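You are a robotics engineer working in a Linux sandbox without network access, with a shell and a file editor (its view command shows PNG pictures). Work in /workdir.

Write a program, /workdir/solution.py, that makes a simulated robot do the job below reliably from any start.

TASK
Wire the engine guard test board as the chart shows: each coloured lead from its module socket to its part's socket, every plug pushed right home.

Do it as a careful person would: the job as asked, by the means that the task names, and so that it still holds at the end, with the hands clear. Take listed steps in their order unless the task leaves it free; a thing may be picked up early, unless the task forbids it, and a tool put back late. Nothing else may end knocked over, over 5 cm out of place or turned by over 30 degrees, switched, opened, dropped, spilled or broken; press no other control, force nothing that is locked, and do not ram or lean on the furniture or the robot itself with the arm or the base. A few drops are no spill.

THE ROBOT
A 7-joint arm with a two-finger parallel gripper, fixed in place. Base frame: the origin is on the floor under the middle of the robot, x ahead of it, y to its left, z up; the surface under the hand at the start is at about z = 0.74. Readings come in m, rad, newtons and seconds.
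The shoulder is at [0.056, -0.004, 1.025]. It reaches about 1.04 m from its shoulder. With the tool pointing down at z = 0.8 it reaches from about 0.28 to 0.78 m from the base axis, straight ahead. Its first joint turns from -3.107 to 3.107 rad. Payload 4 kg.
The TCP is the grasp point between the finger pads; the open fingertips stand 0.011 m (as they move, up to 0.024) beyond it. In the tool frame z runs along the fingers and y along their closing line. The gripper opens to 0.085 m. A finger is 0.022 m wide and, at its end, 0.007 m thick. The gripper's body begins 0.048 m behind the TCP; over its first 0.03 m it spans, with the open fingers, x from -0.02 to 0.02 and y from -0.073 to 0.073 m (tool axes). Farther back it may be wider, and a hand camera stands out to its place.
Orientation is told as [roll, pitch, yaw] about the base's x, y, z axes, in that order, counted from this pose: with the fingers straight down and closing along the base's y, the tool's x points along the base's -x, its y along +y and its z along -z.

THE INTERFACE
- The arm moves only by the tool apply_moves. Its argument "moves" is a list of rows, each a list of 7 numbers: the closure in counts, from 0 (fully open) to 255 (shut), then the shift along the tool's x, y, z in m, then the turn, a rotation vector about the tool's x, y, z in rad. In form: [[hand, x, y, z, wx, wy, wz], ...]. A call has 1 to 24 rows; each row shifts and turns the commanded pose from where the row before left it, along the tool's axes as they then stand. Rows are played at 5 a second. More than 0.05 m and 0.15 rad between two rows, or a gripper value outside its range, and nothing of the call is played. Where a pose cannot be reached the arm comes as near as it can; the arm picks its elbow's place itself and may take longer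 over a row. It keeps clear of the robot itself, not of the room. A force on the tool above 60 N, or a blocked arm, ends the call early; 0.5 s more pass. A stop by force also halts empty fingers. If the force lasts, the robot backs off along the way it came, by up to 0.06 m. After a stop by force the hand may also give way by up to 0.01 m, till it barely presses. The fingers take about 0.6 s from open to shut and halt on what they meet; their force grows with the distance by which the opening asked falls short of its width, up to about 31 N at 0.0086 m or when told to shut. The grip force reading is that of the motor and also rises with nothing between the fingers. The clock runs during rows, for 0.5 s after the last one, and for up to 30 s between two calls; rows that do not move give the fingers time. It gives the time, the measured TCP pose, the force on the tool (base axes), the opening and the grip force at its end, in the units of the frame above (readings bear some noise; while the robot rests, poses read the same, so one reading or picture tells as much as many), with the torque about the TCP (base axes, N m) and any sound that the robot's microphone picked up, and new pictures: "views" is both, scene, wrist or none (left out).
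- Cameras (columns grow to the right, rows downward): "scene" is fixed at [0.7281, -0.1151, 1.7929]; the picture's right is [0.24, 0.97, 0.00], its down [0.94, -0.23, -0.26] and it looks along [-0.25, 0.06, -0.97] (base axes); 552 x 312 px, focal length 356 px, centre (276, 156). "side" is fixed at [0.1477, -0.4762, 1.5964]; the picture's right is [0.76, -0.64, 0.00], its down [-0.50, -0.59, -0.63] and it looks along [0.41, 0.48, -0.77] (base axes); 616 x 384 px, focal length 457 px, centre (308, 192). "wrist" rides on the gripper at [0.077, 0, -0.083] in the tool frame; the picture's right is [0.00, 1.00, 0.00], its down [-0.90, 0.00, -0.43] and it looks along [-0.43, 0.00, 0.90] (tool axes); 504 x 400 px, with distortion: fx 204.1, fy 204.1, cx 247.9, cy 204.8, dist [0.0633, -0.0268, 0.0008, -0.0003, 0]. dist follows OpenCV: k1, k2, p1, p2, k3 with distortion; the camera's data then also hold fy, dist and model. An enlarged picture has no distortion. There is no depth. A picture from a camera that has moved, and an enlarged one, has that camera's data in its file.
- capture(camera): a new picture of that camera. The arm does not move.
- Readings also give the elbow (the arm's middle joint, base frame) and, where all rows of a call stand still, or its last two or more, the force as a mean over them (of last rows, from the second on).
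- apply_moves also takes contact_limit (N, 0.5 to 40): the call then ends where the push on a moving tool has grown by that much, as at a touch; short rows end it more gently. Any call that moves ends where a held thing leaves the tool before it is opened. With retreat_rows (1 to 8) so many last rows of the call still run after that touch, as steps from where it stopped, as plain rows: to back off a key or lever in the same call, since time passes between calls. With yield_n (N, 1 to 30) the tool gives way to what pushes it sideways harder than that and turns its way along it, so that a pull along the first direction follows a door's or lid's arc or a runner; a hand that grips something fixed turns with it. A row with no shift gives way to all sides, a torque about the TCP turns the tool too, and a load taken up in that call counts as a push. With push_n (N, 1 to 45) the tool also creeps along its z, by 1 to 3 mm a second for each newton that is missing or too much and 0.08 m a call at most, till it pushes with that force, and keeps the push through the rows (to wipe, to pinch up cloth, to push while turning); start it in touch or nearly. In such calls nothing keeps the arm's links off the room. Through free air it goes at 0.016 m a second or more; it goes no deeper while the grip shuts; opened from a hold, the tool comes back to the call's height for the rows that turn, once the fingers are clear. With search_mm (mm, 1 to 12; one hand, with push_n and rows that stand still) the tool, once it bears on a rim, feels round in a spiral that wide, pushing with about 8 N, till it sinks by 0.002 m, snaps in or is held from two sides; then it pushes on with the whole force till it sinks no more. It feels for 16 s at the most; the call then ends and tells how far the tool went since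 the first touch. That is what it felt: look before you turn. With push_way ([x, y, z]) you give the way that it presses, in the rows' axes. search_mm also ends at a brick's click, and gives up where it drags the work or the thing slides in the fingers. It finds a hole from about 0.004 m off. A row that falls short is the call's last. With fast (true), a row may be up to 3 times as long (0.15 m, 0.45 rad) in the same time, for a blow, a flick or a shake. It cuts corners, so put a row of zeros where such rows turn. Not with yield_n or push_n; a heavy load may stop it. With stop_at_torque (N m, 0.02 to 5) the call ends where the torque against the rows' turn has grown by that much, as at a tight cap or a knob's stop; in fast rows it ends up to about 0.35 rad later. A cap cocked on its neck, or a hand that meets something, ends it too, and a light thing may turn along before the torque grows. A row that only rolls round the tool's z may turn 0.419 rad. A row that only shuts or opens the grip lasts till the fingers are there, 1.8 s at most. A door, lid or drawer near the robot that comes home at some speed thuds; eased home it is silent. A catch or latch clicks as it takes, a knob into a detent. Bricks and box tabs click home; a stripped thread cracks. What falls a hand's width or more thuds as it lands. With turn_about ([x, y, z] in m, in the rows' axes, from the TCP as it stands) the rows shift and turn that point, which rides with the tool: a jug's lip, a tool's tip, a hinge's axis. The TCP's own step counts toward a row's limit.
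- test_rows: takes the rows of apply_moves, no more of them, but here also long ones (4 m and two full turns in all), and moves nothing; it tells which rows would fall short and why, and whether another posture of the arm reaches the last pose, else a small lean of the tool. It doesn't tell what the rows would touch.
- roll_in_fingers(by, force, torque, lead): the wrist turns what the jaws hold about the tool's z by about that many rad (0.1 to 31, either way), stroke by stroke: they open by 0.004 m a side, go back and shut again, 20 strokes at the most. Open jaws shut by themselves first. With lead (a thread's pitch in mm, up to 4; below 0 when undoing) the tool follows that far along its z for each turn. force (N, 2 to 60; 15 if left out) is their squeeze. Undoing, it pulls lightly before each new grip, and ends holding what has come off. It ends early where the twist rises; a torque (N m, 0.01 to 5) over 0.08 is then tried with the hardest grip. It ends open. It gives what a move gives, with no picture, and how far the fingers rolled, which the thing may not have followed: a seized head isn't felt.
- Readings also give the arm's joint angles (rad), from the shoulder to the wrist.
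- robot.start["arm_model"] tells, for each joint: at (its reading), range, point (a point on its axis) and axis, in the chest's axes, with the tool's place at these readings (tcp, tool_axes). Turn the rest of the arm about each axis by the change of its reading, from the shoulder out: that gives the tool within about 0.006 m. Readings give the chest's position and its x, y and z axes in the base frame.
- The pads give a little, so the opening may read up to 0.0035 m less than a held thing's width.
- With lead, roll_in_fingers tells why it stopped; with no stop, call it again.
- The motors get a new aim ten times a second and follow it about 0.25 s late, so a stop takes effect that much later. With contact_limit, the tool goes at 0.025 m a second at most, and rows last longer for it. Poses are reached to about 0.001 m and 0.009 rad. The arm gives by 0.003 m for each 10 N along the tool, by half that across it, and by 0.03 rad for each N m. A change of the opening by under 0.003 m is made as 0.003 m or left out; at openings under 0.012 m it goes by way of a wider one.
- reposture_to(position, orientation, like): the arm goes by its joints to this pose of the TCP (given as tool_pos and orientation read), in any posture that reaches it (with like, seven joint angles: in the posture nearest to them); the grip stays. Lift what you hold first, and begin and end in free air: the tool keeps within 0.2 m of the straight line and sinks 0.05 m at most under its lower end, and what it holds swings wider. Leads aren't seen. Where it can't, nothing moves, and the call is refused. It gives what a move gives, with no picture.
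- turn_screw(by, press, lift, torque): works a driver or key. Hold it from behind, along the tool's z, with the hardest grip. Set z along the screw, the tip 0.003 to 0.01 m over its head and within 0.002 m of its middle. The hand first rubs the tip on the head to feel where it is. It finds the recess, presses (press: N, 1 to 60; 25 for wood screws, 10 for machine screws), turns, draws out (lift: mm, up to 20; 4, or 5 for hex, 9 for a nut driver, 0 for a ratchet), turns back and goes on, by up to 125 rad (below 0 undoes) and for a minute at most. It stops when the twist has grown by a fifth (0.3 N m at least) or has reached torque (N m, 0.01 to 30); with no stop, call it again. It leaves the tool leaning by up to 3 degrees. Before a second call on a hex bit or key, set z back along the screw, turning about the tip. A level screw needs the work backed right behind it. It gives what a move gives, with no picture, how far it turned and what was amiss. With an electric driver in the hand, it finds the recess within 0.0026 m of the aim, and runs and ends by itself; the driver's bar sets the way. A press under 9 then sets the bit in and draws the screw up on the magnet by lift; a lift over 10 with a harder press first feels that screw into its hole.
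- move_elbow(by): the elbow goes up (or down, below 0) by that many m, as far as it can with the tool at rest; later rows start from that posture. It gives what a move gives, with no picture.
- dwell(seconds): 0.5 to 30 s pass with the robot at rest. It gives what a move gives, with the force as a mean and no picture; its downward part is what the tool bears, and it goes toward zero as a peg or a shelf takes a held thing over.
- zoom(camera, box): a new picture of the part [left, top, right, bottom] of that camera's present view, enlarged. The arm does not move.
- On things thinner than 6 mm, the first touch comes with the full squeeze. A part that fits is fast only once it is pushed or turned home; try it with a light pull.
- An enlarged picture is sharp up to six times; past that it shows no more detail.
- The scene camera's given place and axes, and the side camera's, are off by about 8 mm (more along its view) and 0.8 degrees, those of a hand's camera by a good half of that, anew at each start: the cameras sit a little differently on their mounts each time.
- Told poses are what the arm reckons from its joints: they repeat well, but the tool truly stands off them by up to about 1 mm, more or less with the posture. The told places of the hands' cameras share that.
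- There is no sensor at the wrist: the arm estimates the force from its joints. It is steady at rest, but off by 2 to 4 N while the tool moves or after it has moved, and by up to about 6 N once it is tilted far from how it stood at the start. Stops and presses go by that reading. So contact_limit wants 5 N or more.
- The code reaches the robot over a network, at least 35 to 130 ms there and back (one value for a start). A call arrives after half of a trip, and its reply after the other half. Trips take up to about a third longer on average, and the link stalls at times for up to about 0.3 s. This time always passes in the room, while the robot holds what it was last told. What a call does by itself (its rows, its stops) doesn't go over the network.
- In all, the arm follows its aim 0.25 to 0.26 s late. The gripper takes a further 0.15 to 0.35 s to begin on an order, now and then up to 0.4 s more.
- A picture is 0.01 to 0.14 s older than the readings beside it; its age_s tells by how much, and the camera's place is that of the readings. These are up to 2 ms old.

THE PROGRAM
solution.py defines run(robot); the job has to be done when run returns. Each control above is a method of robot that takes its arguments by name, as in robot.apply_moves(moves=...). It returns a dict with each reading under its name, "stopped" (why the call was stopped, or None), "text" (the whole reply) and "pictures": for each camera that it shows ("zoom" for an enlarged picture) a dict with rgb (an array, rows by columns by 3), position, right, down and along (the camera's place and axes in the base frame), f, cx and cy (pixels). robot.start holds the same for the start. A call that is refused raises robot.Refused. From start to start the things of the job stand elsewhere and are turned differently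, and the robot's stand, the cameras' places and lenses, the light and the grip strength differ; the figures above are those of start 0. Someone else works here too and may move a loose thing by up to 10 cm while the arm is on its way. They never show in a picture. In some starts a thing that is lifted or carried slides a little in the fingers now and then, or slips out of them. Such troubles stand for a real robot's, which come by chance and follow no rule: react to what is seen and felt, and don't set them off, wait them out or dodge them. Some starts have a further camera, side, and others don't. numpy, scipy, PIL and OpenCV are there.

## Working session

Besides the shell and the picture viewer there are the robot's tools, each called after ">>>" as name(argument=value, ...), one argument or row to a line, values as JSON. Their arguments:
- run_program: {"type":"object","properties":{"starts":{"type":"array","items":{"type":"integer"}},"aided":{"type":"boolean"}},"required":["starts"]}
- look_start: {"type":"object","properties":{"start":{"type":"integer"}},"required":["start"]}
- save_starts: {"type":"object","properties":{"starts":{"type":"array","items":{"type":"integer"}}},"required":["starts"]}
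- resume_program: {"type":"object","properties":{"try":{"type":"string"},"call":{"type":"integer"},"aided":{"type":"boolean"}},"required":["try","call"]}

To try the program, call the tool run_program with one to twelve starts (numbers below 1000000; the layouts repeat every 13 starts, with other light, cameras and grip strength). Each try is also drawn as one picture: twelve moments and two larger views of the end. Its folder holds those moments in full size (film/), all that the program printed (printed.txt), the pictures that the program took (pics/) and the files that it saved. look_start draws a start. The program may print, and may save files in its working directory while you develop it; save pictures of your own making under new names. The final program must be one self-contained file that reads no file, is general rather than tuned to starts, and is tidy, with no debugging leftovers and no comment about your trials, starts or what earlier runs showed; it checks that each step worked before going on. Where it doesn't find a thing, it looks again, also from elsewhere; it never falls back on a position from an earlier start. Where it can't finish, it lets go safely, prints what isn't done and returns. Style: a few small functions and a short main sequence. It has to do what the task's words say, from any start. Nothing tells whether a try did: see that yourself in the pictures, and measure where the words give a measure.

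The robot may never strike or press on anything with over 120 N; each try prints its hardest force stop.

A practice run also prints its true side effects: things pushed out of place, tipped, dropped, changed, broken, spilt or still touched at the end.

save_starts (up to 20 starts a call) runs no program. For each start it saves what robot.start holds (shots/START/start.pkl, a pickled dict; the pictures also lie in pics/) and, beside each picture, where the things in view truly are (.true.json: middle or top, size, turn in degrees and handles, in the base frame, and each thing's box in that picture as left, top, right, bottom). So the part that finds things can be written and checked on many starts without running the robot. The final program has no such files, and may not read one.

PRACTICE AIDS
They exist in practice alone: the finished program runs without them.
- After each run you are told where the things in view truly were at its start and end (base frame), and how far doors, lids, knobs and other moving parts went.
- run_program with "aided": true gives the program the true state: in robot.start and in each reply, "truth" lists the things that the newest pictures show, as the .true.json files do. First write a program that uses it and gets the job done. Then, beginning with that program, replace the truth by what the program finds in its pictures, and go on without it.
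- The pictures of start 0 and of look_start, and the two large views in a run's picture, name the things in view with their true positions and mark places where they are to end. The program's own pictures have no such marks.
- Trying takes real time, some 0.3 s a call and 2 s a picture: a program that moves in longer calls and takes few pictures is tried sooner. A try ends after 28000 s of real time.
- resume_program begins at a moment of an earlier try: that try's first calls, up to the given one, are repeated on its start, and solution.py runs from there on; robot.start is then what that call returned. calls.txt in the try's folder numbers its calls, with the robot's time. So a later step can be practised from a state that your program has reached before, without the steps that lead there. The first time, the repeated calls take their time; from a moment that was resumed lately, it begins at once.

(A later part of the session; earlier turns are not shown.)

```bash
cd /workdir && cat src/c*.py src/d*.py
```

```text
# ---------------------------------------------------------------- pictures

def camera_frame(picture):
    axes = np.column_stack([picture["right"], picture["down"], picture["along"]])
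    return Frame(np.array(picture["position"]), Rotation.from_matrix(axes).as_matrix())


class View:
    """An enlarged wrist picture with the pose and opening of the hand that took it."""

    def __init__(self, picture, mount_error, tool, width):
        self.rgb, self.f = picture["rgb"], picture["f"]
        self.middle = np.array([picture["cx"], picture["cy"]]) - 0.5
        self.told, self.tool, self.width = camera_frame(picture), tool, width
        self.camera = self.told.nudged(mount_error)

    def project(self, points, camera=None):
        local = (camera or self.camera).local(points)
        return self.middle + self.f * local[..., :2] / np.maximum(local[..., 2:], 1e-3)

    def ray(self, pixels):
        slopes = (np.asarray(pixels) - self.middle) / self.f
        return unit(np.concatenate([slopes, np.ones_like(slopes[..., :1])], -1) @ self.camera.axes.T)

    def at_height(self, pixels, z):
        ray = self.ray(pixels)
        return self.camera.at + ray * (z - self.camera.at[2]) / ray[..., 2:]

    def sample(self, image, points, outside=0.0):
        """The image's values at an array (rows, ..., 3) of points in the room."""
        pixels = self.project(points).astype(np.float32).reshape(len(points), -1, 2)
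        values = cv2.remap(image, pixels, None, cv2.INTER_LINEAR, borderValue=(outside,) * 3)
        return values.reshape(points.shape[:-1] + image.shape[2:])

    def ranges(self, boxes, margin=0.0):
        """For each pixel, how far off the nearest of the boxes is."""
        rows, columns = self.rgb.shape[:2]
        rays = self.ray(np.stack(np.meshgrid(np.arange(0.5, columns, 2), np.arange(0.5, rows, 2)), -1))
        nearest = np.min([np.full(rays.shape[:2], 9.0)] + [b.hit(self.camera.at, rays, margin) for b in boxes], 0)
        return cv2.resize(nearest.astype(np.float32), (columns, rows), interpolation=cv2.INTER_NEAREST)

    def balanced(self, grey):
        return cv2.GaussianBlur(self.rgb.astype(np.float32) / grey.astype(np.float32), (0, 0), 1)


def ramp(x, edge, width):
    return np.clip((x - edge) / width + 0.5, 0, 1)


def likeness(image, colour):
    """How much each pixel (0 to 1) looks like this lead colour; the board's grey is 1 in the image."""
    hue, saturation, value = np.moveaxis(cv2.cvtColor(image, cv2.COLOR_RGB2HSV), -1, 0)
    if colour == "black":
        return ramp(-value, -0.56, 0.14) * ramp(-saturation * value / (value + 0.08), -0.18, 0.1)
    if colour == "white":
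        return ramp(value, 0.58, 0.15) * ramp(-saturation, -0.21, 0.1)
    low, high, vivid = HUES[colour]
    hue = (hue + 60) % 360 - 60
    return ramp(hue, low, 4) * ramp(-hue, -high, 8) * ramp(saturation, vivid, 0.12) * ramp(value, 0.15, 0.1)


def thickness(mask):
    """For each pixel of a mask, the distance to its edge."""
    solid = cv2.morphologyEx((mask > 0.5).astype(np.uint8), cv2.MORPH_CLOSE, np.ones((3, 3), np.uint8))
    return cv2.distanceTransform(solid, cv2.DIST_L2, 5)


def plane_grid(middle, half, pitch):
    x, y = np.meshgrid(*[np.arange(-h, h, pitch) for h in half], indexing="ij")
    return middle + np.stack([x, y, 0 * x], -1)


# ---------------------------------------------------------------- the board

def find_rings(view, middle, half, pitch):
    """Centres of the socket rings, dark or glaring, on the level plane through `middle`."""
    grid = plane_grid(middle, half, pitch)
    grey = view.sample(view.rgb.mean(2, dtype=np.float32), grid, np.nan)
    n = int(0.0105 / pitch)
    radius = np.hypot(*np.mgrid[-n:n + 1, -n:n + 1]) * pitch
    inked = np.maximum(0.0022 - radius, 0.0005 - abs(radius - RING_RADIUS))
    pattern = cv2.GaussianBlur(np.clip(inked / pitch + 0.5, 0, 1).astype(np.float32), (0, 0), 1)
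    unseen = cv2.dilate(np.isnan(grey).astype(np.uint8), np.ones_like(pattern, np.uint8))[n:-n, n:-n]
    match = abs(cv2.matchTemplate(np.nan_to_num(grey), pattern, cv2.TM_CCOEFF_NORMED)) * (1 - unseen)
    peaks = (match == cv2.dilate(match, np.ones_like(pattern, np.uint8))) & (match > 0.55)
    rings = []
    for i, j in np.argwhere(peaks[1:-1, 1:-1]) + 1:
        fine = [(c - a) / (2 * (2 * b - a - c) + 1e-9) for a, b, c in (match[i - 1:i + 2, j], match[i, j - 1:j + 2])]
        rings.append(grid[i + n, j + n] + pitch * np.array([*fine, 0.0]))
    return np.array(rings).reshape(-1, 3)


def match_sockets(rings):
    """The board frame that puts the most sockets on these rings, or None."""
    best, most = None, 7
    for (a, b), (p, q) in itertools.product(itertools.combinations(rings, 2), itertools.permutations(SOCKETS, 2)):
        length = np.linalg.norm(q - p)
        if length > 0.12 and abs(np.linalg.norm(b - a) / length - 1) < 0.04:
            axes = turn(UP * (heading(b - a) - heading(q - p)))
            board = Frame((a + b - axes @ (p + q)) / 2, axes)
            gaps = np.linalg.norm(board.point(SOCKETS)[:, None] - rings, axis=2).min(1)
            score = np.sum(np.clip(1.2 - gaps / 0.012, 0, 1))
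            if score > most:
                best, most = board, score
    return best


def spot_board(arm):
    """The board's rough frame, from a search over the table."""
    for height, x, y in itertools.product((0.36, 0.28), (0.62, 0.72, 0.52), (-0.05, 0.1, -0.2)):
        middle = np.array([x, y, TABLE_Z + BOARD_HEIGHT])
        arm.go(next(arm.viewing_poses(middle, middle + [-0.03, 0.0, height], 1.3 * height), arm.aim), rest=2)
        board = match_sockets(find_rings(arm.zoom(middle, 1.3 * height), middle, (0.22, 0.28), 0.0007))
        if board:
            return board
    return None


def fit_board(arm, board):
    """Fits the board's frame and the wrist camera's mounting to the sockets, seen from all sides."""
    seen, views = [], []
    middle = board.point(SOCKETS.mean(0))
    for lean, spin, aside in (((0, 0), 0, 0.13), ((0, 0), 0, -0.13), ((0, -0.2), 1.5, -0.06), ((0.45, -0.2), 1.5, 0),
                              ((0, -0.6), 2.3, 0), ((0, -0.45), 0, 0), ((0, -0.2), -1.5, 0.06), ((-0.45, -0.2), -1.5, 0)):
        axes, aim = tool_axes(lean, spin), middle + aside * board.axes[:, 1]
        arm.go(Frame(aim - axes @ (arm.mount.at + [-0.05, 0.0, 0.24]), axes), rest=3)
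        view = arm.zoom((aim + middle) / 2, 0.3)
        views.append(view)
        for ring in find_rings(view, middle, (0.17, 0.17), 0.0004):
            gaps = np.linalg.norm(board.point(SOCKETS) - ring, axis=1)
            if gaps.min() < 0.021:
                seen.append((view, SOCKETS[gaps.argmin()], view.project(ring)))

    def placed(x):
        return board.nudged(np.r_[x[:3], 0.0, 0.0, x[3]])

    def misfit(x):
        return np.concatenate([v.project(placed(x).point(s), v.told.nudged(x[4:])) - pixel for v, s, pixel in seen])

    if len(seen) < 30:
        return None, views
    fit = least_squares(misfit, np.zeros(10), loss="soft_l1", x_scale=0.01)
    fit = least_squares(misfit, fit.x, loss="cauchy", x_scale=0.01)
    arm.mount_error = fit.x[4:]
    for view in views:
        view.camera = view.told.nudged(arm.mount_error)
    return (placed(fit.x) if np.median(abs(fit.fun)) < 1.5 else None), views


class Ground(namedtuple("Ground", "board heights")):
    """A height map of what stands on the table, in the board's frame, in cells of a millimetre."""

    def cells(self, points):
        local = self.board.local(points)
        index = np.clip((local[..., :2] + MAP_HALF) * 1000, 0, len(self.heights) - 1).astype(int)
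        return index[..., 0], index[..., 1], local[..., 2]

    def room(self, points):
        """How high each point is above it."""
        i, j, z = self.cells(points)
        return z - self.heights[i, j]

    def hand_room(self, tool, width):
        return min(self.room(tool.point(points)).min() for points in hand_points(width))

    def with_balls(self, centres, radius):
        offsets = plane_grid(np.zeros(3), (radius, radius), 0.0007).reshape(-1, 3)
        offsets = offsets[np.linalg.norm(offsets, axis=1) < radius]
        offsets[:, 2] = np.sqrt(radius ** 2 - np.sum(offsets ** 2, 1))
        i, j, z = self.cells(np.reshape(centres, (-1, 1, 3)) + offsets)
        heights = self.heights.copy()
        np.maximum.at(heights, (i, j), z.astype(np.float32))
        return Ground(self.board, heights)

    def widened(self, margin):
        return Ground(self.board, cv2.dilate(self.heights, np.ones((2 * int(margin * 1000) + 1,) * 2, np.uint8)))


class Bench:
    """What is known of the table: the board, the chart and where the plugs were last seen."""

    def __init__(self, board, views):
        self.board, self.table_z = board, board.at[2] - BOARD_HEIGHT
        patch = plane_grid(board.point([-0.02, 0.0, 0.0]), (0.05, 0.1), 0.004)
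        self.grey = np.nanmedian([v.sample(v.rgb.astype(np.float32), patch, np.nan) for v in views], (0, 1, 2))
        self.holes = board.point(np.r_[SOCKETS, RACK_HOLES])
        self.last_seen = {colour: [] for colour in COLOURS}
        self.wiring = None
        self.tiles, self.racked, self.plugged, self.unseated = {}, {}, {}, {}
        self.set_chart(board.times(CHART_PLACE))

    def set_chart(self, chart):
        self.chart = chart
        self.fixtures = [Box(self.board, *fixture) for fixture in FIXTURES + [TABLE]] + [Box(chart, *CHART_SHEET)]
        heights = np.full((int(2000 * MAP_HALF),) * 2, -BOARD_HEIGHT, np.float32)
        for low, high, _ in FIXTURES + SURROUNDINGS:
            (i, j), (k, m) = ((np.array([low[:2], high[:2]]) + MAP_HALF) * 1000).round().astype(int)
            heights[i:k, j:m] = np.maximum(heights[i:k, j:m], high[2])
        sheet = chart.point(plane_grid(np.mean(CHART_SHEET[:2], 0), np.ptp(CHART_SHEET[:2], axis=0)[:2] / 2, 0.003))
        self.bare = Ground(self.board, heights).with_balls(sheet, 0.004)
        self.airspace = self.bare.widened(0.015)

    def partner(self, socket):
        """The socket at the other end of this one's lead."""
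        return next(i for i, colour in enumerate(self.wiring) if i != socket and colour == self.wiring[socket])

    def distance(self, points):
        """How far points are from the nearest fixed thing."""
        return np.min([box.distance(points) for box in self.fixtures], 0)

    def ground(self, but=None):
        """The height map with the standing plugs, but for one at this place."""
        holes = [plug.at for plug in self.plugged.values()] + [self.board.point(RACK_HOLES[i]) for i in self.racked]
        tops = [hole + 0.022 * UP for hole in holes if but is None or np.linalg.norm((hole - but)[:2]) > 0.008]
        return self.bare.with_balls(tops, 0.01)

    def clear(self, pose):
        """Whether the open hand is well away from everything here."""
        x, _, z = self.board.local(pose.point(hand_points(WIDE_OPEN)[1])).T
        return self.airspace.hand_room(pose, WIDE_OPEN) > 0.02 and not np.any((x > SHELF[0]) & (z > SHELF[1]))


def route(arm, bench, goal):
    """Poses that lead to the goal clear of the furniture and within the arm's reach, or None."""
    for up, back in ((0.0, 0.0), (0.05, 0.0), (0.06, 0.08), (0.1, 0.18)):
        shift = up * UP - back * bench.board.axes[:, 0]
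        goals = [arm.aim.moved(shift), goal.moved(shift), goal] if up else [goal]
        if all(map(bench.clear, path([arm.aim, *goals], 0.03))) and arm.can(goals):
            return goals
    return None


def look(arm, bench, point, eye, span):
    """An enlarged picture of `point` taken from `eye`, or None if the camera can't get there."""
    for pose in itertools.islice(filter(bench.clear, arm.viewing_poses(point, eye, span)), 0, 20, 3):
        goals = route(arm, bench, pose)
        if goals and arm.go(*goals, rest=2):
            return arm.zoom(point, span)
    return None


def match_chart(bench, views):
    """The chart's frame and the colour of each of its dots, or None where the views leave doubt."""
    painted, blots, rng = [c for c in COLOURS if c != "white"], [], np.random.default_rng(0)
    for view in views:
        image, open_sight = view.balanced(bench.grey), view.ranges(hand_boxes(view.tool, view.width)[:7], 0.003) > 1
        blots.append(np.dstack([thickness(likeness(image, colour) * open_sight) for colour in painted]))

    def radii(view, blot, dots):
        return view.sample(blot, dots) * np.linalg.norm(dots - view.camera.at, axis=-1) / view.f

    chart = bench.board.times(CHART_PLACE)
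    for scale in (1.0, 0.2, 0.05):
        x, y, yaw = scale * rng.uniform(-1, 1, (3, 20000, 1)) * np.reshape([0.06, 0.1, 0.3], (3, 1, 1))
        at, axes = chart.at + np.hstack([x, y, 0 * x]), turn(yaw * UP) @ chart.axes
        dots = at[:, None] + CHART_DOTS @ axes.transpose(0, 2, 1)
        best = sum(radii(v, cv2.GaussianBlur(b.max(-1), (0, 0), 2), dots).sum(1) for v, b in zip(views, blots)).argmax()
        chart = Frame(at[best], axes[best])
    sizes = np.max([[radii(v, b[..., k].copy(), dots[best][None])[0] for k in range(len(painted))] for v, b in zip(views, blots)], 0)
    wiring = [painted[size.argmax()] if size.max() > 0.004 else "white" for size in sizes.T]
    return (chart, wiring) if sorted(wiring[:6]) == sorted(wiring[6:]) == sorted(COLOURS) else None


def read_chart(arm, bench):
    """The lead colour that the chart shows for each socket, or None."""
    views = []
    for eye in ((-0.07, 0.0, 0.3), (-0.08, 0.1, 0.26), (-0.08, -0.1, 0.26), (-0.14, 0.0, 0.24), (-0.02, 0.0, 0.34)):
        views += filter(None, [look(arm, bench, bench.chart.at, bench.board.point(eye), 0.58)])
        found = views and (match_chart(bench, views[-1:]) or match_chart(bench, views))
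        if found:
            bench.set_chart(found[0])
            return found[1]
    return None
```

```bash
cd /workdir && cat src/e*.py
```

```text
# ---------------------------------------------------------------- finding plugs

Sighting = namedtuple("Sighting", "plug standing views")


def plug_box(plug):
    return Box(plug, (-0.008, -0.008, -PLUG_LENGTH - 0.001), (0.008, 0.008, 0.001))


def upright(hole, sleeve=0.0):
    """The frame of a plug that is home in a hole."""
    return Frame(hole, turn(UP * sleeve) @ turn([np.pi, 0.0, 0.0]))


def top_seen(view, mask, hole):
    """How much of the mask lies where the top face of a plug in this hole would be."""
    return view.sample(mask, plane_grid(hole + PLUG_LENGTH * UP, (0.0045, 0.0045), 0.001)).mean()


def outline(at, axes, eye):
    """Points on the outlines of plugs (at: n x 3, axes: n x 3 x 3) as seen from `eye`, and outward normals.
    The last eight are on the sleeve."""
    fillet, taper = 0.0011, 0.013
    arc, heights = np.linspace(0.2, np.pi - 0.2, 11)[:, None], np.linspace(-0.002, -0.026, 10)[:, None]
    at, sleeve, axis = at[:, None], axes[:, None, :, 0], axes[:, None, :, 2]
    points, normals = [], []
    for way, z in ((1, -fillet), (-1, fillet - PLUG_LENGTH)):
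        sight = unit(at + z * axis - eye)
        facing = np.sum(axis * sight, -1, keepdims=True)
        side = unit(np.cross(axis, sight))
        normal = unit(side * abs(facing) * np.cos(arc) + way * np.cross(sight, side) * np.sin(arc))
        rim = side * np.cos(arc) - way * np.sign(facing) * np.cross(side, axis) * np.sin(arc)
        points.append(at + z * axis + (PLUG_RADIUS + taper * z - fillet) * rim + fillet * normal)
        normals.append(normal)
    for line, size, middles in ((axis, PLUG_RADIUS + taper * heights, at + heights * axis),
                                (sleeve, SLEEVE_RADIUS, at + SLEEVE_Z * axis + np.linspace(0.01, 0.016, 4)[:, None] * sleeve)):
        side = unit(np.cross(line, middles - eye))
        points += [middles + size * side, middles - size * side]
        normals += [side, -side]
    return np.concatenate(points, 1), np.concatenate(normals, 1)


class Silhouette:
    """What one view shows of the plugs of one colour, but for the `known` ones."""

    def __init__(self, bench, view, colour, known=()):
        self.view, self.image = view, view.balanced(bench.grey)
        self.free = view.ranges(bench.fixtures + hand_boxes(view.tool, view.width + 0.003)[:7])
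        self.mask = likeness(self.image, colour) * (view.ranges(map(plug_box, known)) > self.free - 0.001)
        self.soft = cv2.GaussianBlur(self.mask, (0, 0), view.f / 250)

    def visible(self, points):
        return self.view.sample(self.free, points) > np.linalg.norm(points - self.view.camera.at, axis=-1) - 0.004

    def contrast(self, at, axes, gap):
        """For each plug pose and outline point, how much more of the colour lies inside than outside."""
        points, normals = outline(at, axes, self.view.camera.at)
        inside, outside = (self.view.sample(self.soft, points + g * normals) for g in (-gap, gap))
        return np.where(self.visible(points), inside * (1.25 - outside), 0.4)

    def edges(self, plug, search):
        """The outline's points and normals, how far out the picture has each edge, and how clear it is."""
        points, normals = (a[0] for a in outline(plug.at[None], plug.axes[None], self.view.camera.at))
        steps = np.arange(-search - 0.0008, search + 0.00085, 0.0001)
        lines = points[:, None] + steps[:, None] * normals[:, None]
        colours, mask = np.sqrt(self.view.sample(self.image, lines) + 0.02), self.view.sample(self.mask, lines)
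        change = colours[:, 10:-6] - colours[:, 6:-10]
        slope = np.linalg.norm(change - 0.7 * change.mean(-1, keepdims=True), axis=-1)
        clear = slope * (0.03 + mask[:, :-16]) * (1.3 - mask[:, 16:]) * (1 - 0.4 * (steps[8:-8] / search) ** 2)
        near = slope ** 4 * (abs(np.arange(slope.shape[1]) - clear.argmax(1)[:, None]) <= 3) + 1e-15
        weights = np.clip(clear.max(1) / 0.02 - 0.15, 0, 1) * self.visible(points + 0.001 * normals)
        return points, normals, near @ steps[8:-8] / near.sum(1), weights


def blobs(bench, view, colour, known=()):
    """Rough places of the things in a view that have this colour and a plug's thickness, the thickest first."""
    floor = view.ranges(bench.fixtures)
    alike = [b for b in bench.fixtures if colour in b.alike] + hand_boxes(view.tool, view.width)[:7]
    mask = likeness(view.balanced(bench.grey), colour) * (view.ranges(alike + [*map(plug_box, known)], 0.003) > floor)
    radius = thickness(mask) * (np.minimum(floor, 1) - 0.015) / view.f
    _, patch = cv2.connectedComponents((radius > 0.003).astype(np.uint8))
    radius[np.isin(patch, patch[radius > 0.016])] = 0
    radius = cv2.GaussianBlur(radius, (0, 0), 0.002 * view.f / np.median(floor))
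    places = []
    while radius.max() > 0.0036:
        row, column = np.unravel_index(radius.argmax(), radius.shape)
        places.append(view.camera.at + view.ray([column, row]) * (floor[row, column] - 0.011))
        cv2.circle(radius, (int(column), int(row)), int(0.022 * view.f / floor[row, column]), 0, -1)
    return places


def best_poses(shapes, at, axes, gap, count, part=slice(0, -8)):
    score = sum(s.contrast(at, axes, gap)[:, part].mean(1) for s in shapes)
    return [Frame(at[i], axes[i]) for i in np.argsort(-score)[:count]]


def scatter(plug, shift, swing, count, rng):
    """Poses round a plug's, turned about its middle; the first is its own."""
    noise = rng.normal(size=(count, 6)) * (np.arange(count) > 0)[:, None]
    axes = plug.axes @ turn(swing * noise[:, 3:] * [1, 1, 0])
    return plug.point(PLUG_MIDDLE) + shift * noise[:, :3] - axes @ PLUG_MIDDLE, axes


def with_sleeve(shapes, plug, flips=(0, np.pi)):
    """The same body, with its pin and sleeve on the sides where the pictures show the sleeve."""
    axes = np.array([plug.axes @ turn([flip, 0, 0]) @ turn(UP * angle)
                     for flip in flips for angle in np.arange(0, 2 * np.pi, 0.13)])
    return best_poses(shapes, plug.point(PLUG_MIDDLE) - axes @ PLUG_MIDDLE, axes, 0.0013, 1, slice(-8, None))[0]


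def snap(shapes, plug, stiffness=np.zeros((6, 6))):
    """Moves a plug's outline onto the pictures' edges, against a stiffness that holds it where it is.
    Gives the pose and the share of the edges in sight that agree."""
    start, damping = plug, np.diag([0.1] * 3 + [2e-5] * 3 + [3])
    stiffness = np.pad(stiffness, (0, 1))
    for search in (0.002, 0.002, 0.0014, 0.001, 0.001, 0.0007):
        points, normals, gaps, clear = map(np.concatenate, zip(*(s.edges(plug, search) for s in shapes)))
        normals = normals @ plug.axes
        slopes = np.c_[normals, np.cross(plug.local(points), normals), np.ones(len(gaps))]
        change, pull = np.zeros(7), stiffness @ np.r_[plug.change_to(start), 0.0]
        for _ in range(5):
            weighted = slopes.T * clear / (1 + (4 * (gaps - slopes @ change) / search) ** 2)
            change = np.linalg.solve(weighted @ slopes + damping + stiffness, weighted @ gaps + pull)
        plug = plug.nudged(change[:6])
    return plug, np.sum((abs(gaps - slopes @ change) < 0.0004) * clear) / max(len(gaps), 25 * len(shapes))


def standing_plug(shapes, hole):
    """The plug that the views show standing in this hole, or None; and how sure that is."""
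    outs = np.arange(-0.002, 0.017, 0.0005)
    scores = np.array([[top_seen(s.view, s.mask, hole + out * UP) for s in shapes] for out in outs])
    at, axes = hole + outs[:, None] * UP, np.tile(upright(hole).axes, (len(outs), 1, 1))
    plug = with_sleeve(shapes, best_poses(shapes, at, axes, 0.0012, 1, slice(11, 22))[0], [0])
    plug, agreeing = snap(shapes, plug, np.diag([20, 20, 0, 0.02, 0.02, 0]))
    return (plug, agreeing + 0.27) if scores.mean(1).max() > 0.55 and scores.min(1).max() > 0.25 and agreeing > 0.13 else (None, 0)


def lying_plug(bench, shapes, near):
    """The plug that the views show near this place, or None; and how sure that is."""
    rng = np.random.default_rng(0)
    grid = near + np.mgrid[-10:11, -10:11, -10:21].transpose(1, 2, 3, 0) * 0.002
    depth = [np.where(s.visible(grid), s.view.sample(thickness(s.mask), grid) / s.view.f
                      * np.linalg.norm(grid - s.view.camera.at, axis=-1), 0.003) for s in shapes]
    core = np.mean(np.minimum(depth, PLUG_RADIUS), 0) - 0.04 * np.linalg.norm((grid - near)[..., :2], axis=-1)
    core[bench.distance(grid) < 0.004] = -1
    middles = grid.reshape(-1, 3)[rng.choice(np.argsort(-core.ravel())[:80], 3000)]
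    axes = Rotation.random(3000, random_state=0).as_matrix()
    guesses = best_poses(shapes, middles - axes @ PLUG_MIDDLE, axes, 0.002, 5)
    for shift, swing in ((0.003, 0.2), (0.002, 0.12), (0.001, 0.08), (0.0006, 0.04)):
        guesses = [best_poses(shapes, *scatter(g, shift, swing, 100, rng), 0.0015, 1)[0] for g in guesses]
    plug, agreeing = max((snap(shapes, with_sleeve(shapes, g)) for g in guesses), key=lambda fit: fit[1])
    return (plug, agreeing) if agreeing > 0.33 else (None, 0)


def slid_by(shape, plug):
    """How far along its pin a plug on the table lies from where it was put."""
    along, aside, yaw = np.mgrid[-0.016:0.016:0.0005, -0.003:0.0031:0.001, -0.24:0.25:0.08].reshape(3, -1, 1)
    middles = plug.point(PLUG_MIDDLE) + along * plug.axes[:, 2] + aside * np.cross(UP, plug.axes[:, 2])
    axes = turn(yaw * UP) @ plug.axes
    found = best_poses([shape], middles - axes @ PLUG_MIDDLE, axes, 0.0008, 1)[0]
    return (found.point(PLUG_MIDDLE) - plug.point(PLUG_MIDDLE)) @ plug.axes[:, 2]


def close_views(arm, bench, point, span=0.11, height=0.2):
    """Enlarged pictures of a place from four sides, each as slanting as the things round it allow."""
    views = []
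    for side in (0, 1, 2, 3):
        for slant in (0.65, 0.4, 0.15):
            way = bench.board.axes @ (UP + np.tan(slant) * level(side * np.pi / 2))
            eye = point + way * max(bench.table_z + height - point[2], 0.16)
            hidden = bench.distance(point + np.arange(0.008, 0.2, 0.002)[:, None] * way).min() < 0.002
            view = None if hidden and slant > 0.2 else look(arm, bench, point, eye, span)
            if view:
                views.append(view)
                break
    return views


def examine(arm, bench, colour, place, known):
    """A close look at a place where a plug seems to be; gives the sighting or None."""
    views = close_views(arm, bench, place)
    if len(views) < 2:
        return None
    shapes = [Silhouette(bench, view, colour, known) for view in views]
    fits = [standing_plug(shapes, hole) for hole in bench.holes if np.linalg.norm((hole - place)[:2]) < 0.025]
    plug, _ = max(fits + [lying_plug(bench, shapes, place)], key=lambda fit: fit[1])
    if plug is None or any(plug_box(other).distance(plug.point(PLUG_MIDDLE)) < 0.003 for other in known):
        return None
    return Sighting(plug, bench.distance(plug.point(PIN_TIP)) < -0.004 and plug.axes[2, 2] < -0.9, views)


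def survey(arm, bench, tile):
    """Looks over one part of the table and notes which plugs stand in the holes that it shows well."""
    x, y = tile
    middle = bench.board.point([x, y, -BOARD_HEIGHT])
    view = look(arm, bench, middle, bench.board.point([x - 0.03, 0.78 * y, 0.31]), 0.44)
    if view:
        image = view.balanced(bench.grey)
        masks = {colour: likeness(image, colour) for colour in COLOURS}
        bench.tiles[tile] = view, masks
        for index, hole in enumerate(bench.board.point(RACK_HOLES)):
            if np.linalg.norm(hole - middle) < 0.2:
                bench.racked[index] = max(COLOURS, key=lambda colour: top_seen(view, masks[colour], hole))
                if top_seen(view, masks[bench.racked[index]], hole) < 0.6:
                    del bench.racked[index]
    return view


def likely_places(bench, view, colour, known):
    """Where plugs of this colour seem to be: first those in the racks, then the loose ones in this view."""
    racked = [upright(bench.board.point(RACK_HOLES[i])) for i, c in bench.racked.items() if c == colour]
    return [plug.point(PLUG_MIDDLE) for plug in racked] + blobs(bench, view, colour, known + racked)


def find_plugs(arm, bench, colour, count):
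    """Sightings of up to `count` plugs of this colour that aren't wired yet."""
    found, examined, wired = [], [], list(bench.plugged.values())

    def remoteness(tile):
        return min([np.linalg.norm(bench.board.local(p)[:2] - tile) for p in bench.last_seen[colour]], default=0)

    def places():
        yield from bench.unseated.get(colour, [])
        for tile in sorted(TILES, key=remoteness):
            view = survey(arm, bench, tile)
            yield from likely_places(bench, view, colour, wired + [s.plug for s in found])[:4] if view else []

    for place in places():
        taken = [plug_box(s.plug).distance(place) < 0.008 for s in found]
        if not any(taken + [np.linalg.norm(place - other) < 0.012 for other in examined]):
            examined.append(place)
            found += filter(None, [examine(arm, bench, colour, place, wired + [s.plug for s in found])])
        if len(found) == count:
            break
    bench.last_seen[colour] = [s.plug.at for s in found] or examined
    return found
```

```bash
cd /workdir && cat src/f*.py
```

```text
# ---------------------------------------------------------------- planning

Grasp = namedtuple("Grasp", "cost tool held opening thickness")
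Plan = namedtuple("Plan", "cost grasp onward end tether seat again", defaults=[None, None])


@functools.lru_cache
def grips(slant):
    """Places of the TCP in a plug's frame for fingers that slant so much to its pin, and how firmly each holds."""
    axes, tip = turn([0.0, slant, 0.0]), fingertip(2 * PLUG_RADIUS)
    ends = np.array([[x, 0.0, z] for x in np.arange(-0.014, 0.0141, 0.001) for z in np.arange(-0.028, -0.001, 0.002)])
    x, _, z = np.moveaxis((np.arange(-0.027, 0, 0.001)[:, None] * UP - ends[:, None]) @ axes, -1, 0)
    within = np.minimum(0.011 - abs(x), -z)
    hold = np.minimum(np.clip(within / 0.003, 0, 1).sum(1), 13) + 300 * np.minimum(within.max(1), 0.009)
    good = (hold > 6.5) & (ends[:, 2] + 0.011 * abs(np.sin(slant)) < -0.002)
    return (ends - tip * axes[:, 2])[good], hold[good]


def carve(bench, views, middle, half):
    """For each lead colour, the points round `middle` where the views that can tell all show it."""
    ticks = np.arange(-half, half, 0.002)
    grid = np.stack(np.meshgrid(ticks, ticks, np.arange(0.002, 0.04 + half, 0.002)), -1).reshape(-1, 3)
    grid += [middle[0], middle[1], bench.table_z]
    votes = np.zeros((len(grid), len(COLOURS)), np.int8)
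    for view in views:
        image, free = view.balanced(bench.grey), view.ranges(bench.fixtures + hand_boxes(view.tool, view.width + 0.003)[:7])
        verdict = np.dstack([np.where(cv2.dilate(likeness(image, colour), np.ones((3, 3))) < 0.5, -9,
                                      view.ranges([b for b in bench.fixtures if colour in b.alike], 0.002) > free)
                             for colour in COLOURS])
        column, row = (np.clip(view.project(grid), -1, free.shape[::-1]).round().astype(int) + 1).T
        seen = np.pad(free, 1)[row, column] > np.linalg.norm(grid - view.camera.at, axis=1) - 0.003
        votes[seen] += np.pad(verdict, ((1, 1), (1, 1), (0, 0))).astype(np.int8)[row[seen], column[seen]]
    clouds = [grid[filled] for filled in votes.T >= min(3, len(views))]
    return {colour: points[bench.distance(points) > 0.001] for colour, points in zip(COLOURS, clouds)}


def strays(bench, sighting):
    """A height map of the cords and other plugs round a plug."""
    plug = sighting.plug
    points = np.concatenate(list(carve(bench, sighting.views, plug.point(PLUG_MIDDLE), 0.044).values()))
    own = plug.point([[0, 0, z] for z in np.arange(-0.026, 0, 0.002)] + [[0.006, 0, SLEEVE_Z], [0.012, 0, SLEEVE_Z]])
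    apart = np.linalg.norm((points[:, None] - own)[..., :2], axis=-1).min(1) > 0.009
    return Ground(bench.board, np.full_like(bench.bare.heights, -1)).with_balls(points[apart], 0.0015)


def grasps(bench, sighting, rng):
    """The ways to take a plug that leave the hand room, the best first."""
    plug, soft, found = sighting.plug, strays(bench, sighting), []
    sleeve = plug.point([[x, 0.0, SLEEVE_Z] for x in np.arange(0.008, SLEEVE_END + 0.003, 0.002)])
    hard = bench.ground(but=plug.at).widened(0.001).with_balls(sleeve, SLEEVE_RADIUS + 0.0003)
    level_roll = heading(np.cross(UP, plug.axes[:, 2]) @ plug.axes) - np.pi / 2
    for roll, slant in itertools.product(level_roll + np.arange(24) * np.pi / 12, np.radians(SLANTS)):
        rolled = plug.axes @ turn(UP * roll)
        axes, (places, holds) = rolled @ turn([0.0, slant, 0.0]), grips(slant)
        places = plug.at + places @ rolled.T
        if axes[2, 2] > -0.55 or abs(axes[2, 1]) > 0.52 or not in_reach(Frame(places[0], axes)):
            continue
        for opening, penalty in ((0.03, 0), (0.021, 2)):
            fingers = np.r_[hand_points(opening)[0], hand_points(2 * PLUG_RADIUS)[0]] @ axes.T
            free = np.flatnonzero(hard.room(places[:, None] + fingers[np.argsort(fingers[:, 2])[:60]]).min(1) > 0)
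            free = free[hard.room(places[free, None] + fingers).min(1, initial=1) > 0]
            if len(free):
                costs = np.sqrt(np.sum(soft.room(places[free, None] + fingers) < 0, 1)) - holds[free]
                tool = Frame(places[free[costs.argmin()]], axes)
                if hard.hand_room(tool, opening) > 0:
                    cost = costs.min() + penalty + 12 * abs(axes[2, 1]) + 4 * (1 + axes[2, 2]) + rng.uniform(0, 1.5)
                    found.append(Grasp(cost, tool, tool.inverse().times(plug), opening, PLUG_GRIP))
    return sorted(found, key=lambda grasp: grasp.cost)


def cord_stretches(points, rng):
    """The middles and directions of thin, straight stretches among the points."""
    for point in rng.permutation(points)[:150]:
        stretch = points[np.linalg.norm(points - point, axis=1) < 0.016]
        middle = stretch.mean(0)
        spread, ways = np.linalg.eigh((stretch - middle).T @ (stretch - middle) / len(stretch))
        if len(stretch) > 20 and spread[2] > 0.0075 ** 2 and spread[1] < 0.0026 ** 2:
            yield middle, ways[:, 2]


def cord_grasps(bench, clouds, colour, rng):
    """The ways to pinch this colour's cord and no other, the best first: near a plug, so that the two hang apart."""
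    ground, tip, found = bench.ground().widened(0.002), fingertip(0.0), []
    others = np.concatenate([points for c, points in clouds.items() if c != colour])
    virtual_plug = Frame(np.array([PLUG_LENGTH / 2, 0.0, 0.016]), turn([0.0, np.pi / 2, 0.0]))
    for middle, along in cord_stretches(clouds[colour], rng):
        leans = [lean * way for lean in (0.0, 0.3, 0.6) for way in (level(heading(middle)), np.sign(along @ middle) * along)]
        for lean, sign in itertools.product(leans[1:], (1, -1)):
            z = unit(lean * [1, 1, 0] - UP)
            y = sign * unit(np.cross(z, along))
            tool = Frame(middle - (tip - 0.012) * z, np.c_[np.cross(y, z), y, z])
            if abs(z @ along) > 0.75 or not in_reach(tool):
                continue
            tool = tool.moved(max(0.0, -0.0015 - ground.hand_room(tool, 0.024)) * UP)
            cord = tool.local(middle + np.linspace(-0.012, 0.012, 25)[:, None] * along)
            hold = np.clip((tip - cord[:, 2]) / 0.006, 0, 1) @ (abs(cord[:, :2]) < [0.011, 0.005]).all(1)
            span = Box(tool, (-0.014, -0.028, tip - 0.045), (0.014, 0.028, tip + 0.004))
            own = clouds[colour][np.linalg.norm(np.cross(clouds[colour] - middle, along), axis=1) > 0.006]
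            crowding = 4 * np.sqrt(np.sum(span.distance(others) < 0)) + np.sqrt(np.sum(span.distance(own) < 0))
            from_plug = min(np.linalg.norm(middle - place) for place in bench.last_seen[colour])
            cost = crowding - min(hold, 12) + 5 * np.linalg.norm(lean) + 150 * from_plug + rng.uniform(0, 2)
            found += [Grasp(cost, tool, virtual_plug, 0.024, CORD_GRIP)] * int(hold > 3)
    return sorted(found, key=lambda grasp: grasp.cost)


def stage(bench, socket):
    """The place in front of a part's socket where its lead's other plug is to wait."""
    return bench.board.point([-0.31, 1.6 * SOCKETS[socket][1], -BOARD_HEIGHT])


def lane(bench, socket):
    """Points along the way from a part's socket to its waiting place."""
    return np.linspace(stage(bench, socket), bench.holes[socket], 6)[:4]


def seats(bench, socket, held, ground):
    """The frames, with their costs, in which a held plug can go into a socket with its cord towards the robot."""
    between_parts = -0.4 * np.sign(SOCKETS[socket][1]) * (socket in PART_SOCKETS)
    for turned in (0.0, 0.3, -0.3, 0.6, -0.6, 0.9, -0.9):
        seat = upright(bench.holes[socket], heading(-bench.board.axes[:, 0]) + between_parts + turned)
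        tool = seat.moved(0.004 * UP).times(held.inverse())
        if tool.axes[2, 2] < -0.55 and in_reach(tool) and ground.hand_room(tool, RELEASE_OPENING) > 0.002:
            yield 4 * abs(turned) + 10 * (1 + tool.axes[2, 2]), seat


def free_spots(bench, near, tether):
    """Places on the open table that leave a cord from `tether` nearly straight, and what speaks against each."""
    spots = bench.board.point(plane_grid(np.array([-0.11, 0.02, -BOARD_HEIGHT]), (0.23, 0.37), 0.02).reshape(-1, 3))
    slack = 0.255 - np.linalg.norm(spots - tether, axis=1)
    good = (bench.bare.widened(0.045).room(spots) > -0.001) & (slack > 0) & (slack < 0.16)
    spots, costs = spots[good], 1.3 * slack[good] + 1.1 * np.linalg.norm(spots[good] - near, axis=1)
    for socket in bench.plugged:
        if bench.partner(socket) not in bench.plugged and np.linalg.norm(bench.holes[socket] - tether) > 0.01:
            costs += 3 * np.clip(0.06 - np.linalg.norm(spots[:, None] - lane(bench, socket), axis=-1).min(1), 0, 1)
    around = spots[:, None] + plane_grid(np.zeros(3), (0.04, 0.04), 0.003).reshape(-1, 3)
    clutter = [view.sample(np.max(list(masks.values()), 0), around).mean(1) for view, masks in bench.tiles.values()]
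    return spots, costs + np.max(clutter, 0)


def layings(bench, grasp, tether):
    """Tool poses that lay a grasped plug on the table, the best first: turned so that it can be taken again for
    plugging in, but little, and with its sleeve towards `tether`, so that the cord lets it lie."""
    held, ground = grasp.held, bench.ground()
    slant = np.arctan2(held.axes[0, 2], held.axes[2, 2])
    side = 1 if slant > -0.1 else -1
    spots, costs = free_spots(bench, grasp.tool.at, tether)
    pins = np.arange(0, 2 * np.pi, np.pi / 18)
    turns = np.array([tilted(pin + (side < 0) * np.pi, np.clip(side * np.pi / 2 - slant, -0.65, 0.85)) for pin in pins])
    costs = costs[:, None] - 0.1 * unit(tether - spots) @ (turns @ held.axes[:, 0]).T
    costs -= 0.15 * turns @ held.axes[:, 2] @ grasp.tool.axes @ held.axes[:, 2]
    ends = held.point([[0, 0, PIN_LENGTH], [0, 0, 0], [0, 0, -PLUG_LENGTH], [SLEEVE_END, 0, SLEEVE_Z]])
    lowest = min(np.min(hand_points(2 * PLUG_RADIUS)[0] @ turns[0, 2]), np.min(ends @ turns[0, 2] - [0.002, 0.007, 0.007, 0.005]))
    for i, j in zip(*np.unravel_index(np.argsort(costs, axis=None), costs.shape)):
        tool = Frame(spots[i] - turns[j] @ held.point(PLUG_MIDDLE) * [1, 1, 0] + (0.002 - lowest) * UP, turns[j])
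        poses = [tool] + [Frame(spots[i] + 0.028 * UP, tilted(pins[j] + off, lean)) for off, lean in ((-0.2, 0.93), (0.2, 0.93), (0, 0.5))]
        if all(map(in_reach, poses)) and all(ground.hand_room(pose, 0.03) > 0 for pose in poses):
            yield tool


def regrasp(bench, plug):
    """The slanting grasp, fit for plugging in, on a plug that is laid flat on the table."""
    plug = plug.moved((bench.table_z + PLUG_RADIUS - plug.at[2]) * UP)
    axes = tilted(heading(plug.axes[:, 2]), 0.9)
    tool = Frame(plug.point([0.0, 0.0, -0.019]) - (PLUG_RADIUS - 0.001) * UP - axes @ FINGER_HEEL, axes)
    return Grasp(0.0, tool, tool.inverse().times(plug), CAGE_OPENING, PLUG_GRIP)


def swing(bench, start, goal):
    """Poses that swing the hand over with its fingertips just above the table, going forward late to miss the sleeve."""
    heel, poses = start.point(FINGER_HEEL), []
    for share in np.linspace(0.1, 1, 10):
        axes = start.axes @ turn(share * start.change_to(goal)[3:])
        pose = Frame(heel + share ** 2 * (goal.point(FINGER_HEEL) - heel) - axes @ FINGER_HEEL, axes)
        poses.append(pose.moved((0.001 - bench.bare.hand_room(pose, CAGE_OPENING)) * UP))
    return poses


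def aloft(bench, point, height, like=None):
    """A pose in reach with the TCP at this height over the board's top, above `point` or on its near side;
    where it can be, turned like another."""
    x, y, _ = bench.board.local(point)
    lean, spin = lean_and_spin(like) if like else (np.zeros(2), 0.0)
    for back in np.arange(0.0, 0.3, 0.03):
        at = bench.board.point([min(x, 0.09) - back, y, height])
        for pose in itertools.chain((Frame(at, tool_axes(lean * share, spin)) for share in (1, 0.5)),
                                    leaning_poses(at, np.zeros(3), spin)):
            if posture(pose)[1] > 0.05 and bench.clear(pose):
                return pose
    return PARKED


def hoisting(bench, mate, landing, end):
    """Poses that take a lead up until its other plug hangs free, and then set that plug down at `landing`."""
    return [aloft(bench, mate, 0.2), aloft(bench, mate, 0.42), aloft(bench, landing, 0.42, end), aloft(bench, landing, 0.27, end)]


def pin_towards_camera(grasp):
    return grasp.held.axes[0, 2] > 0.75


def plug_plans(bench, socket, seen, rng):
    """What could be done next with a lead's plugs, the best first: to plug one in, or else to lay one better."""
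    standing, ground, options = [s for s in seen if s.standing], bench.ground(), []
    anchored = bench.partner(socket) in bench.plugged
    tether = bench.holes[bench.partner(socket)] if anchored else stage(bench, socket)
    for sighting in standing or seen:
        mate = next((s for s in seen if s is not sighting), sighting).plug.at
        found = grasps(bench, sighting, rng)
        lays = [(grasp.cost + LAY_COST - 8 * pin_towards_camera(grasp), grasp, mate, None) for grasp in found]
        options += sorted(lays, key=lambda option: option[0])[:6]
        for grasp in found[:40] * (len(standing) < 2):
            options += [(grasp.cost + cost, grasp, mate, seat)
                        for cost, seat in itertools.islice(seats(bench, socket, grasp.held, ground), 2)]
    for cost, grasp, mate, seat in sorted(options, key=lambda option: option[0]):
        tether = mate if len(standing) == 2 else tether
        for end in [seat.times(grasp.held.inverse())] if seat else itertools.islice(layings(bench, grasp, tether), 3):
            lift = [end.moved(HOVER * UP)] if anchored or len(standing) == 2 else hoisting(bench, mate, tether, end)
            again = regrasp(bench, end.times(grasp.held)) if not seat and pin_towards_camera(grasp) else None
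            yield Plan(cost, grasp, lift + [end.moved(0.065 * UP)], end, tether, seat, again)


def seat_plans(bench, socket, grasp, tether):
    """Plans to plug in a plug that was taken again, the best first."""
    for cost, seat in sorted(seats(bench, socket, grasp.held, bench.ground()), key=lambda option: option[0]):
        end = seat.times(grasp.held.inverse())
        yield Plan(cost, grasp, [end.moved(HOVER * UP), end.moved(0.065 * UP)], end, tether, seat)


def cord_plans(arm, bench, socket, rng):
    """Plans to lift a lead by its cord, near where its plugs were seen, and to lay it on the open table."""
    colour, landing = bench.wiring[socket], stage(bench, socket)
    for place in sorted(bench.last_seen[colour], key=np.linalg.norm)[:3]:
        middle = np.r_[place[:2] + 0.04 * unit((place - bench.board.at)[:2]), bench.table_z + 0.04]
        views = close_views(arm, bench, middle, 0.26, 0.28)
        for grasp in cord_grasps(bench, carve(bench, views, middle, 0.1), colour, rng)[:8] if len(views) > 1 else ():
            for end in itertools.islice(layings(bench, grasp, landing), 1):
                onward = hoisting(bench, grasp.tool.at, landing, end) + [end.moved(0.065 * UP)]
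                yield Plan(grasp.cost, grasp, onward, end, landing)


def first_passable(arm, bench, plans):
    """The first plan that the arm can carry out clear of the furniture, with the route to its grasp; or two Nones."""
    for plan in plans:
        over = plan.grasp.tool.moved(HOVER * UP)
        if all(bench.bare.hand_room(pose, 0.03) > 0.02 for pose in path([over, *plan.onward], 0.04)):
            goals = route(arm, bench, over)
            ends = [plan.end, plan.again.tool] if plan.again else [plan.end]
            if goals and arm.can([*goals, plan.grasp.tool, over, *plan.onward, *ends]):
                return plan, goals
    return None, None
```

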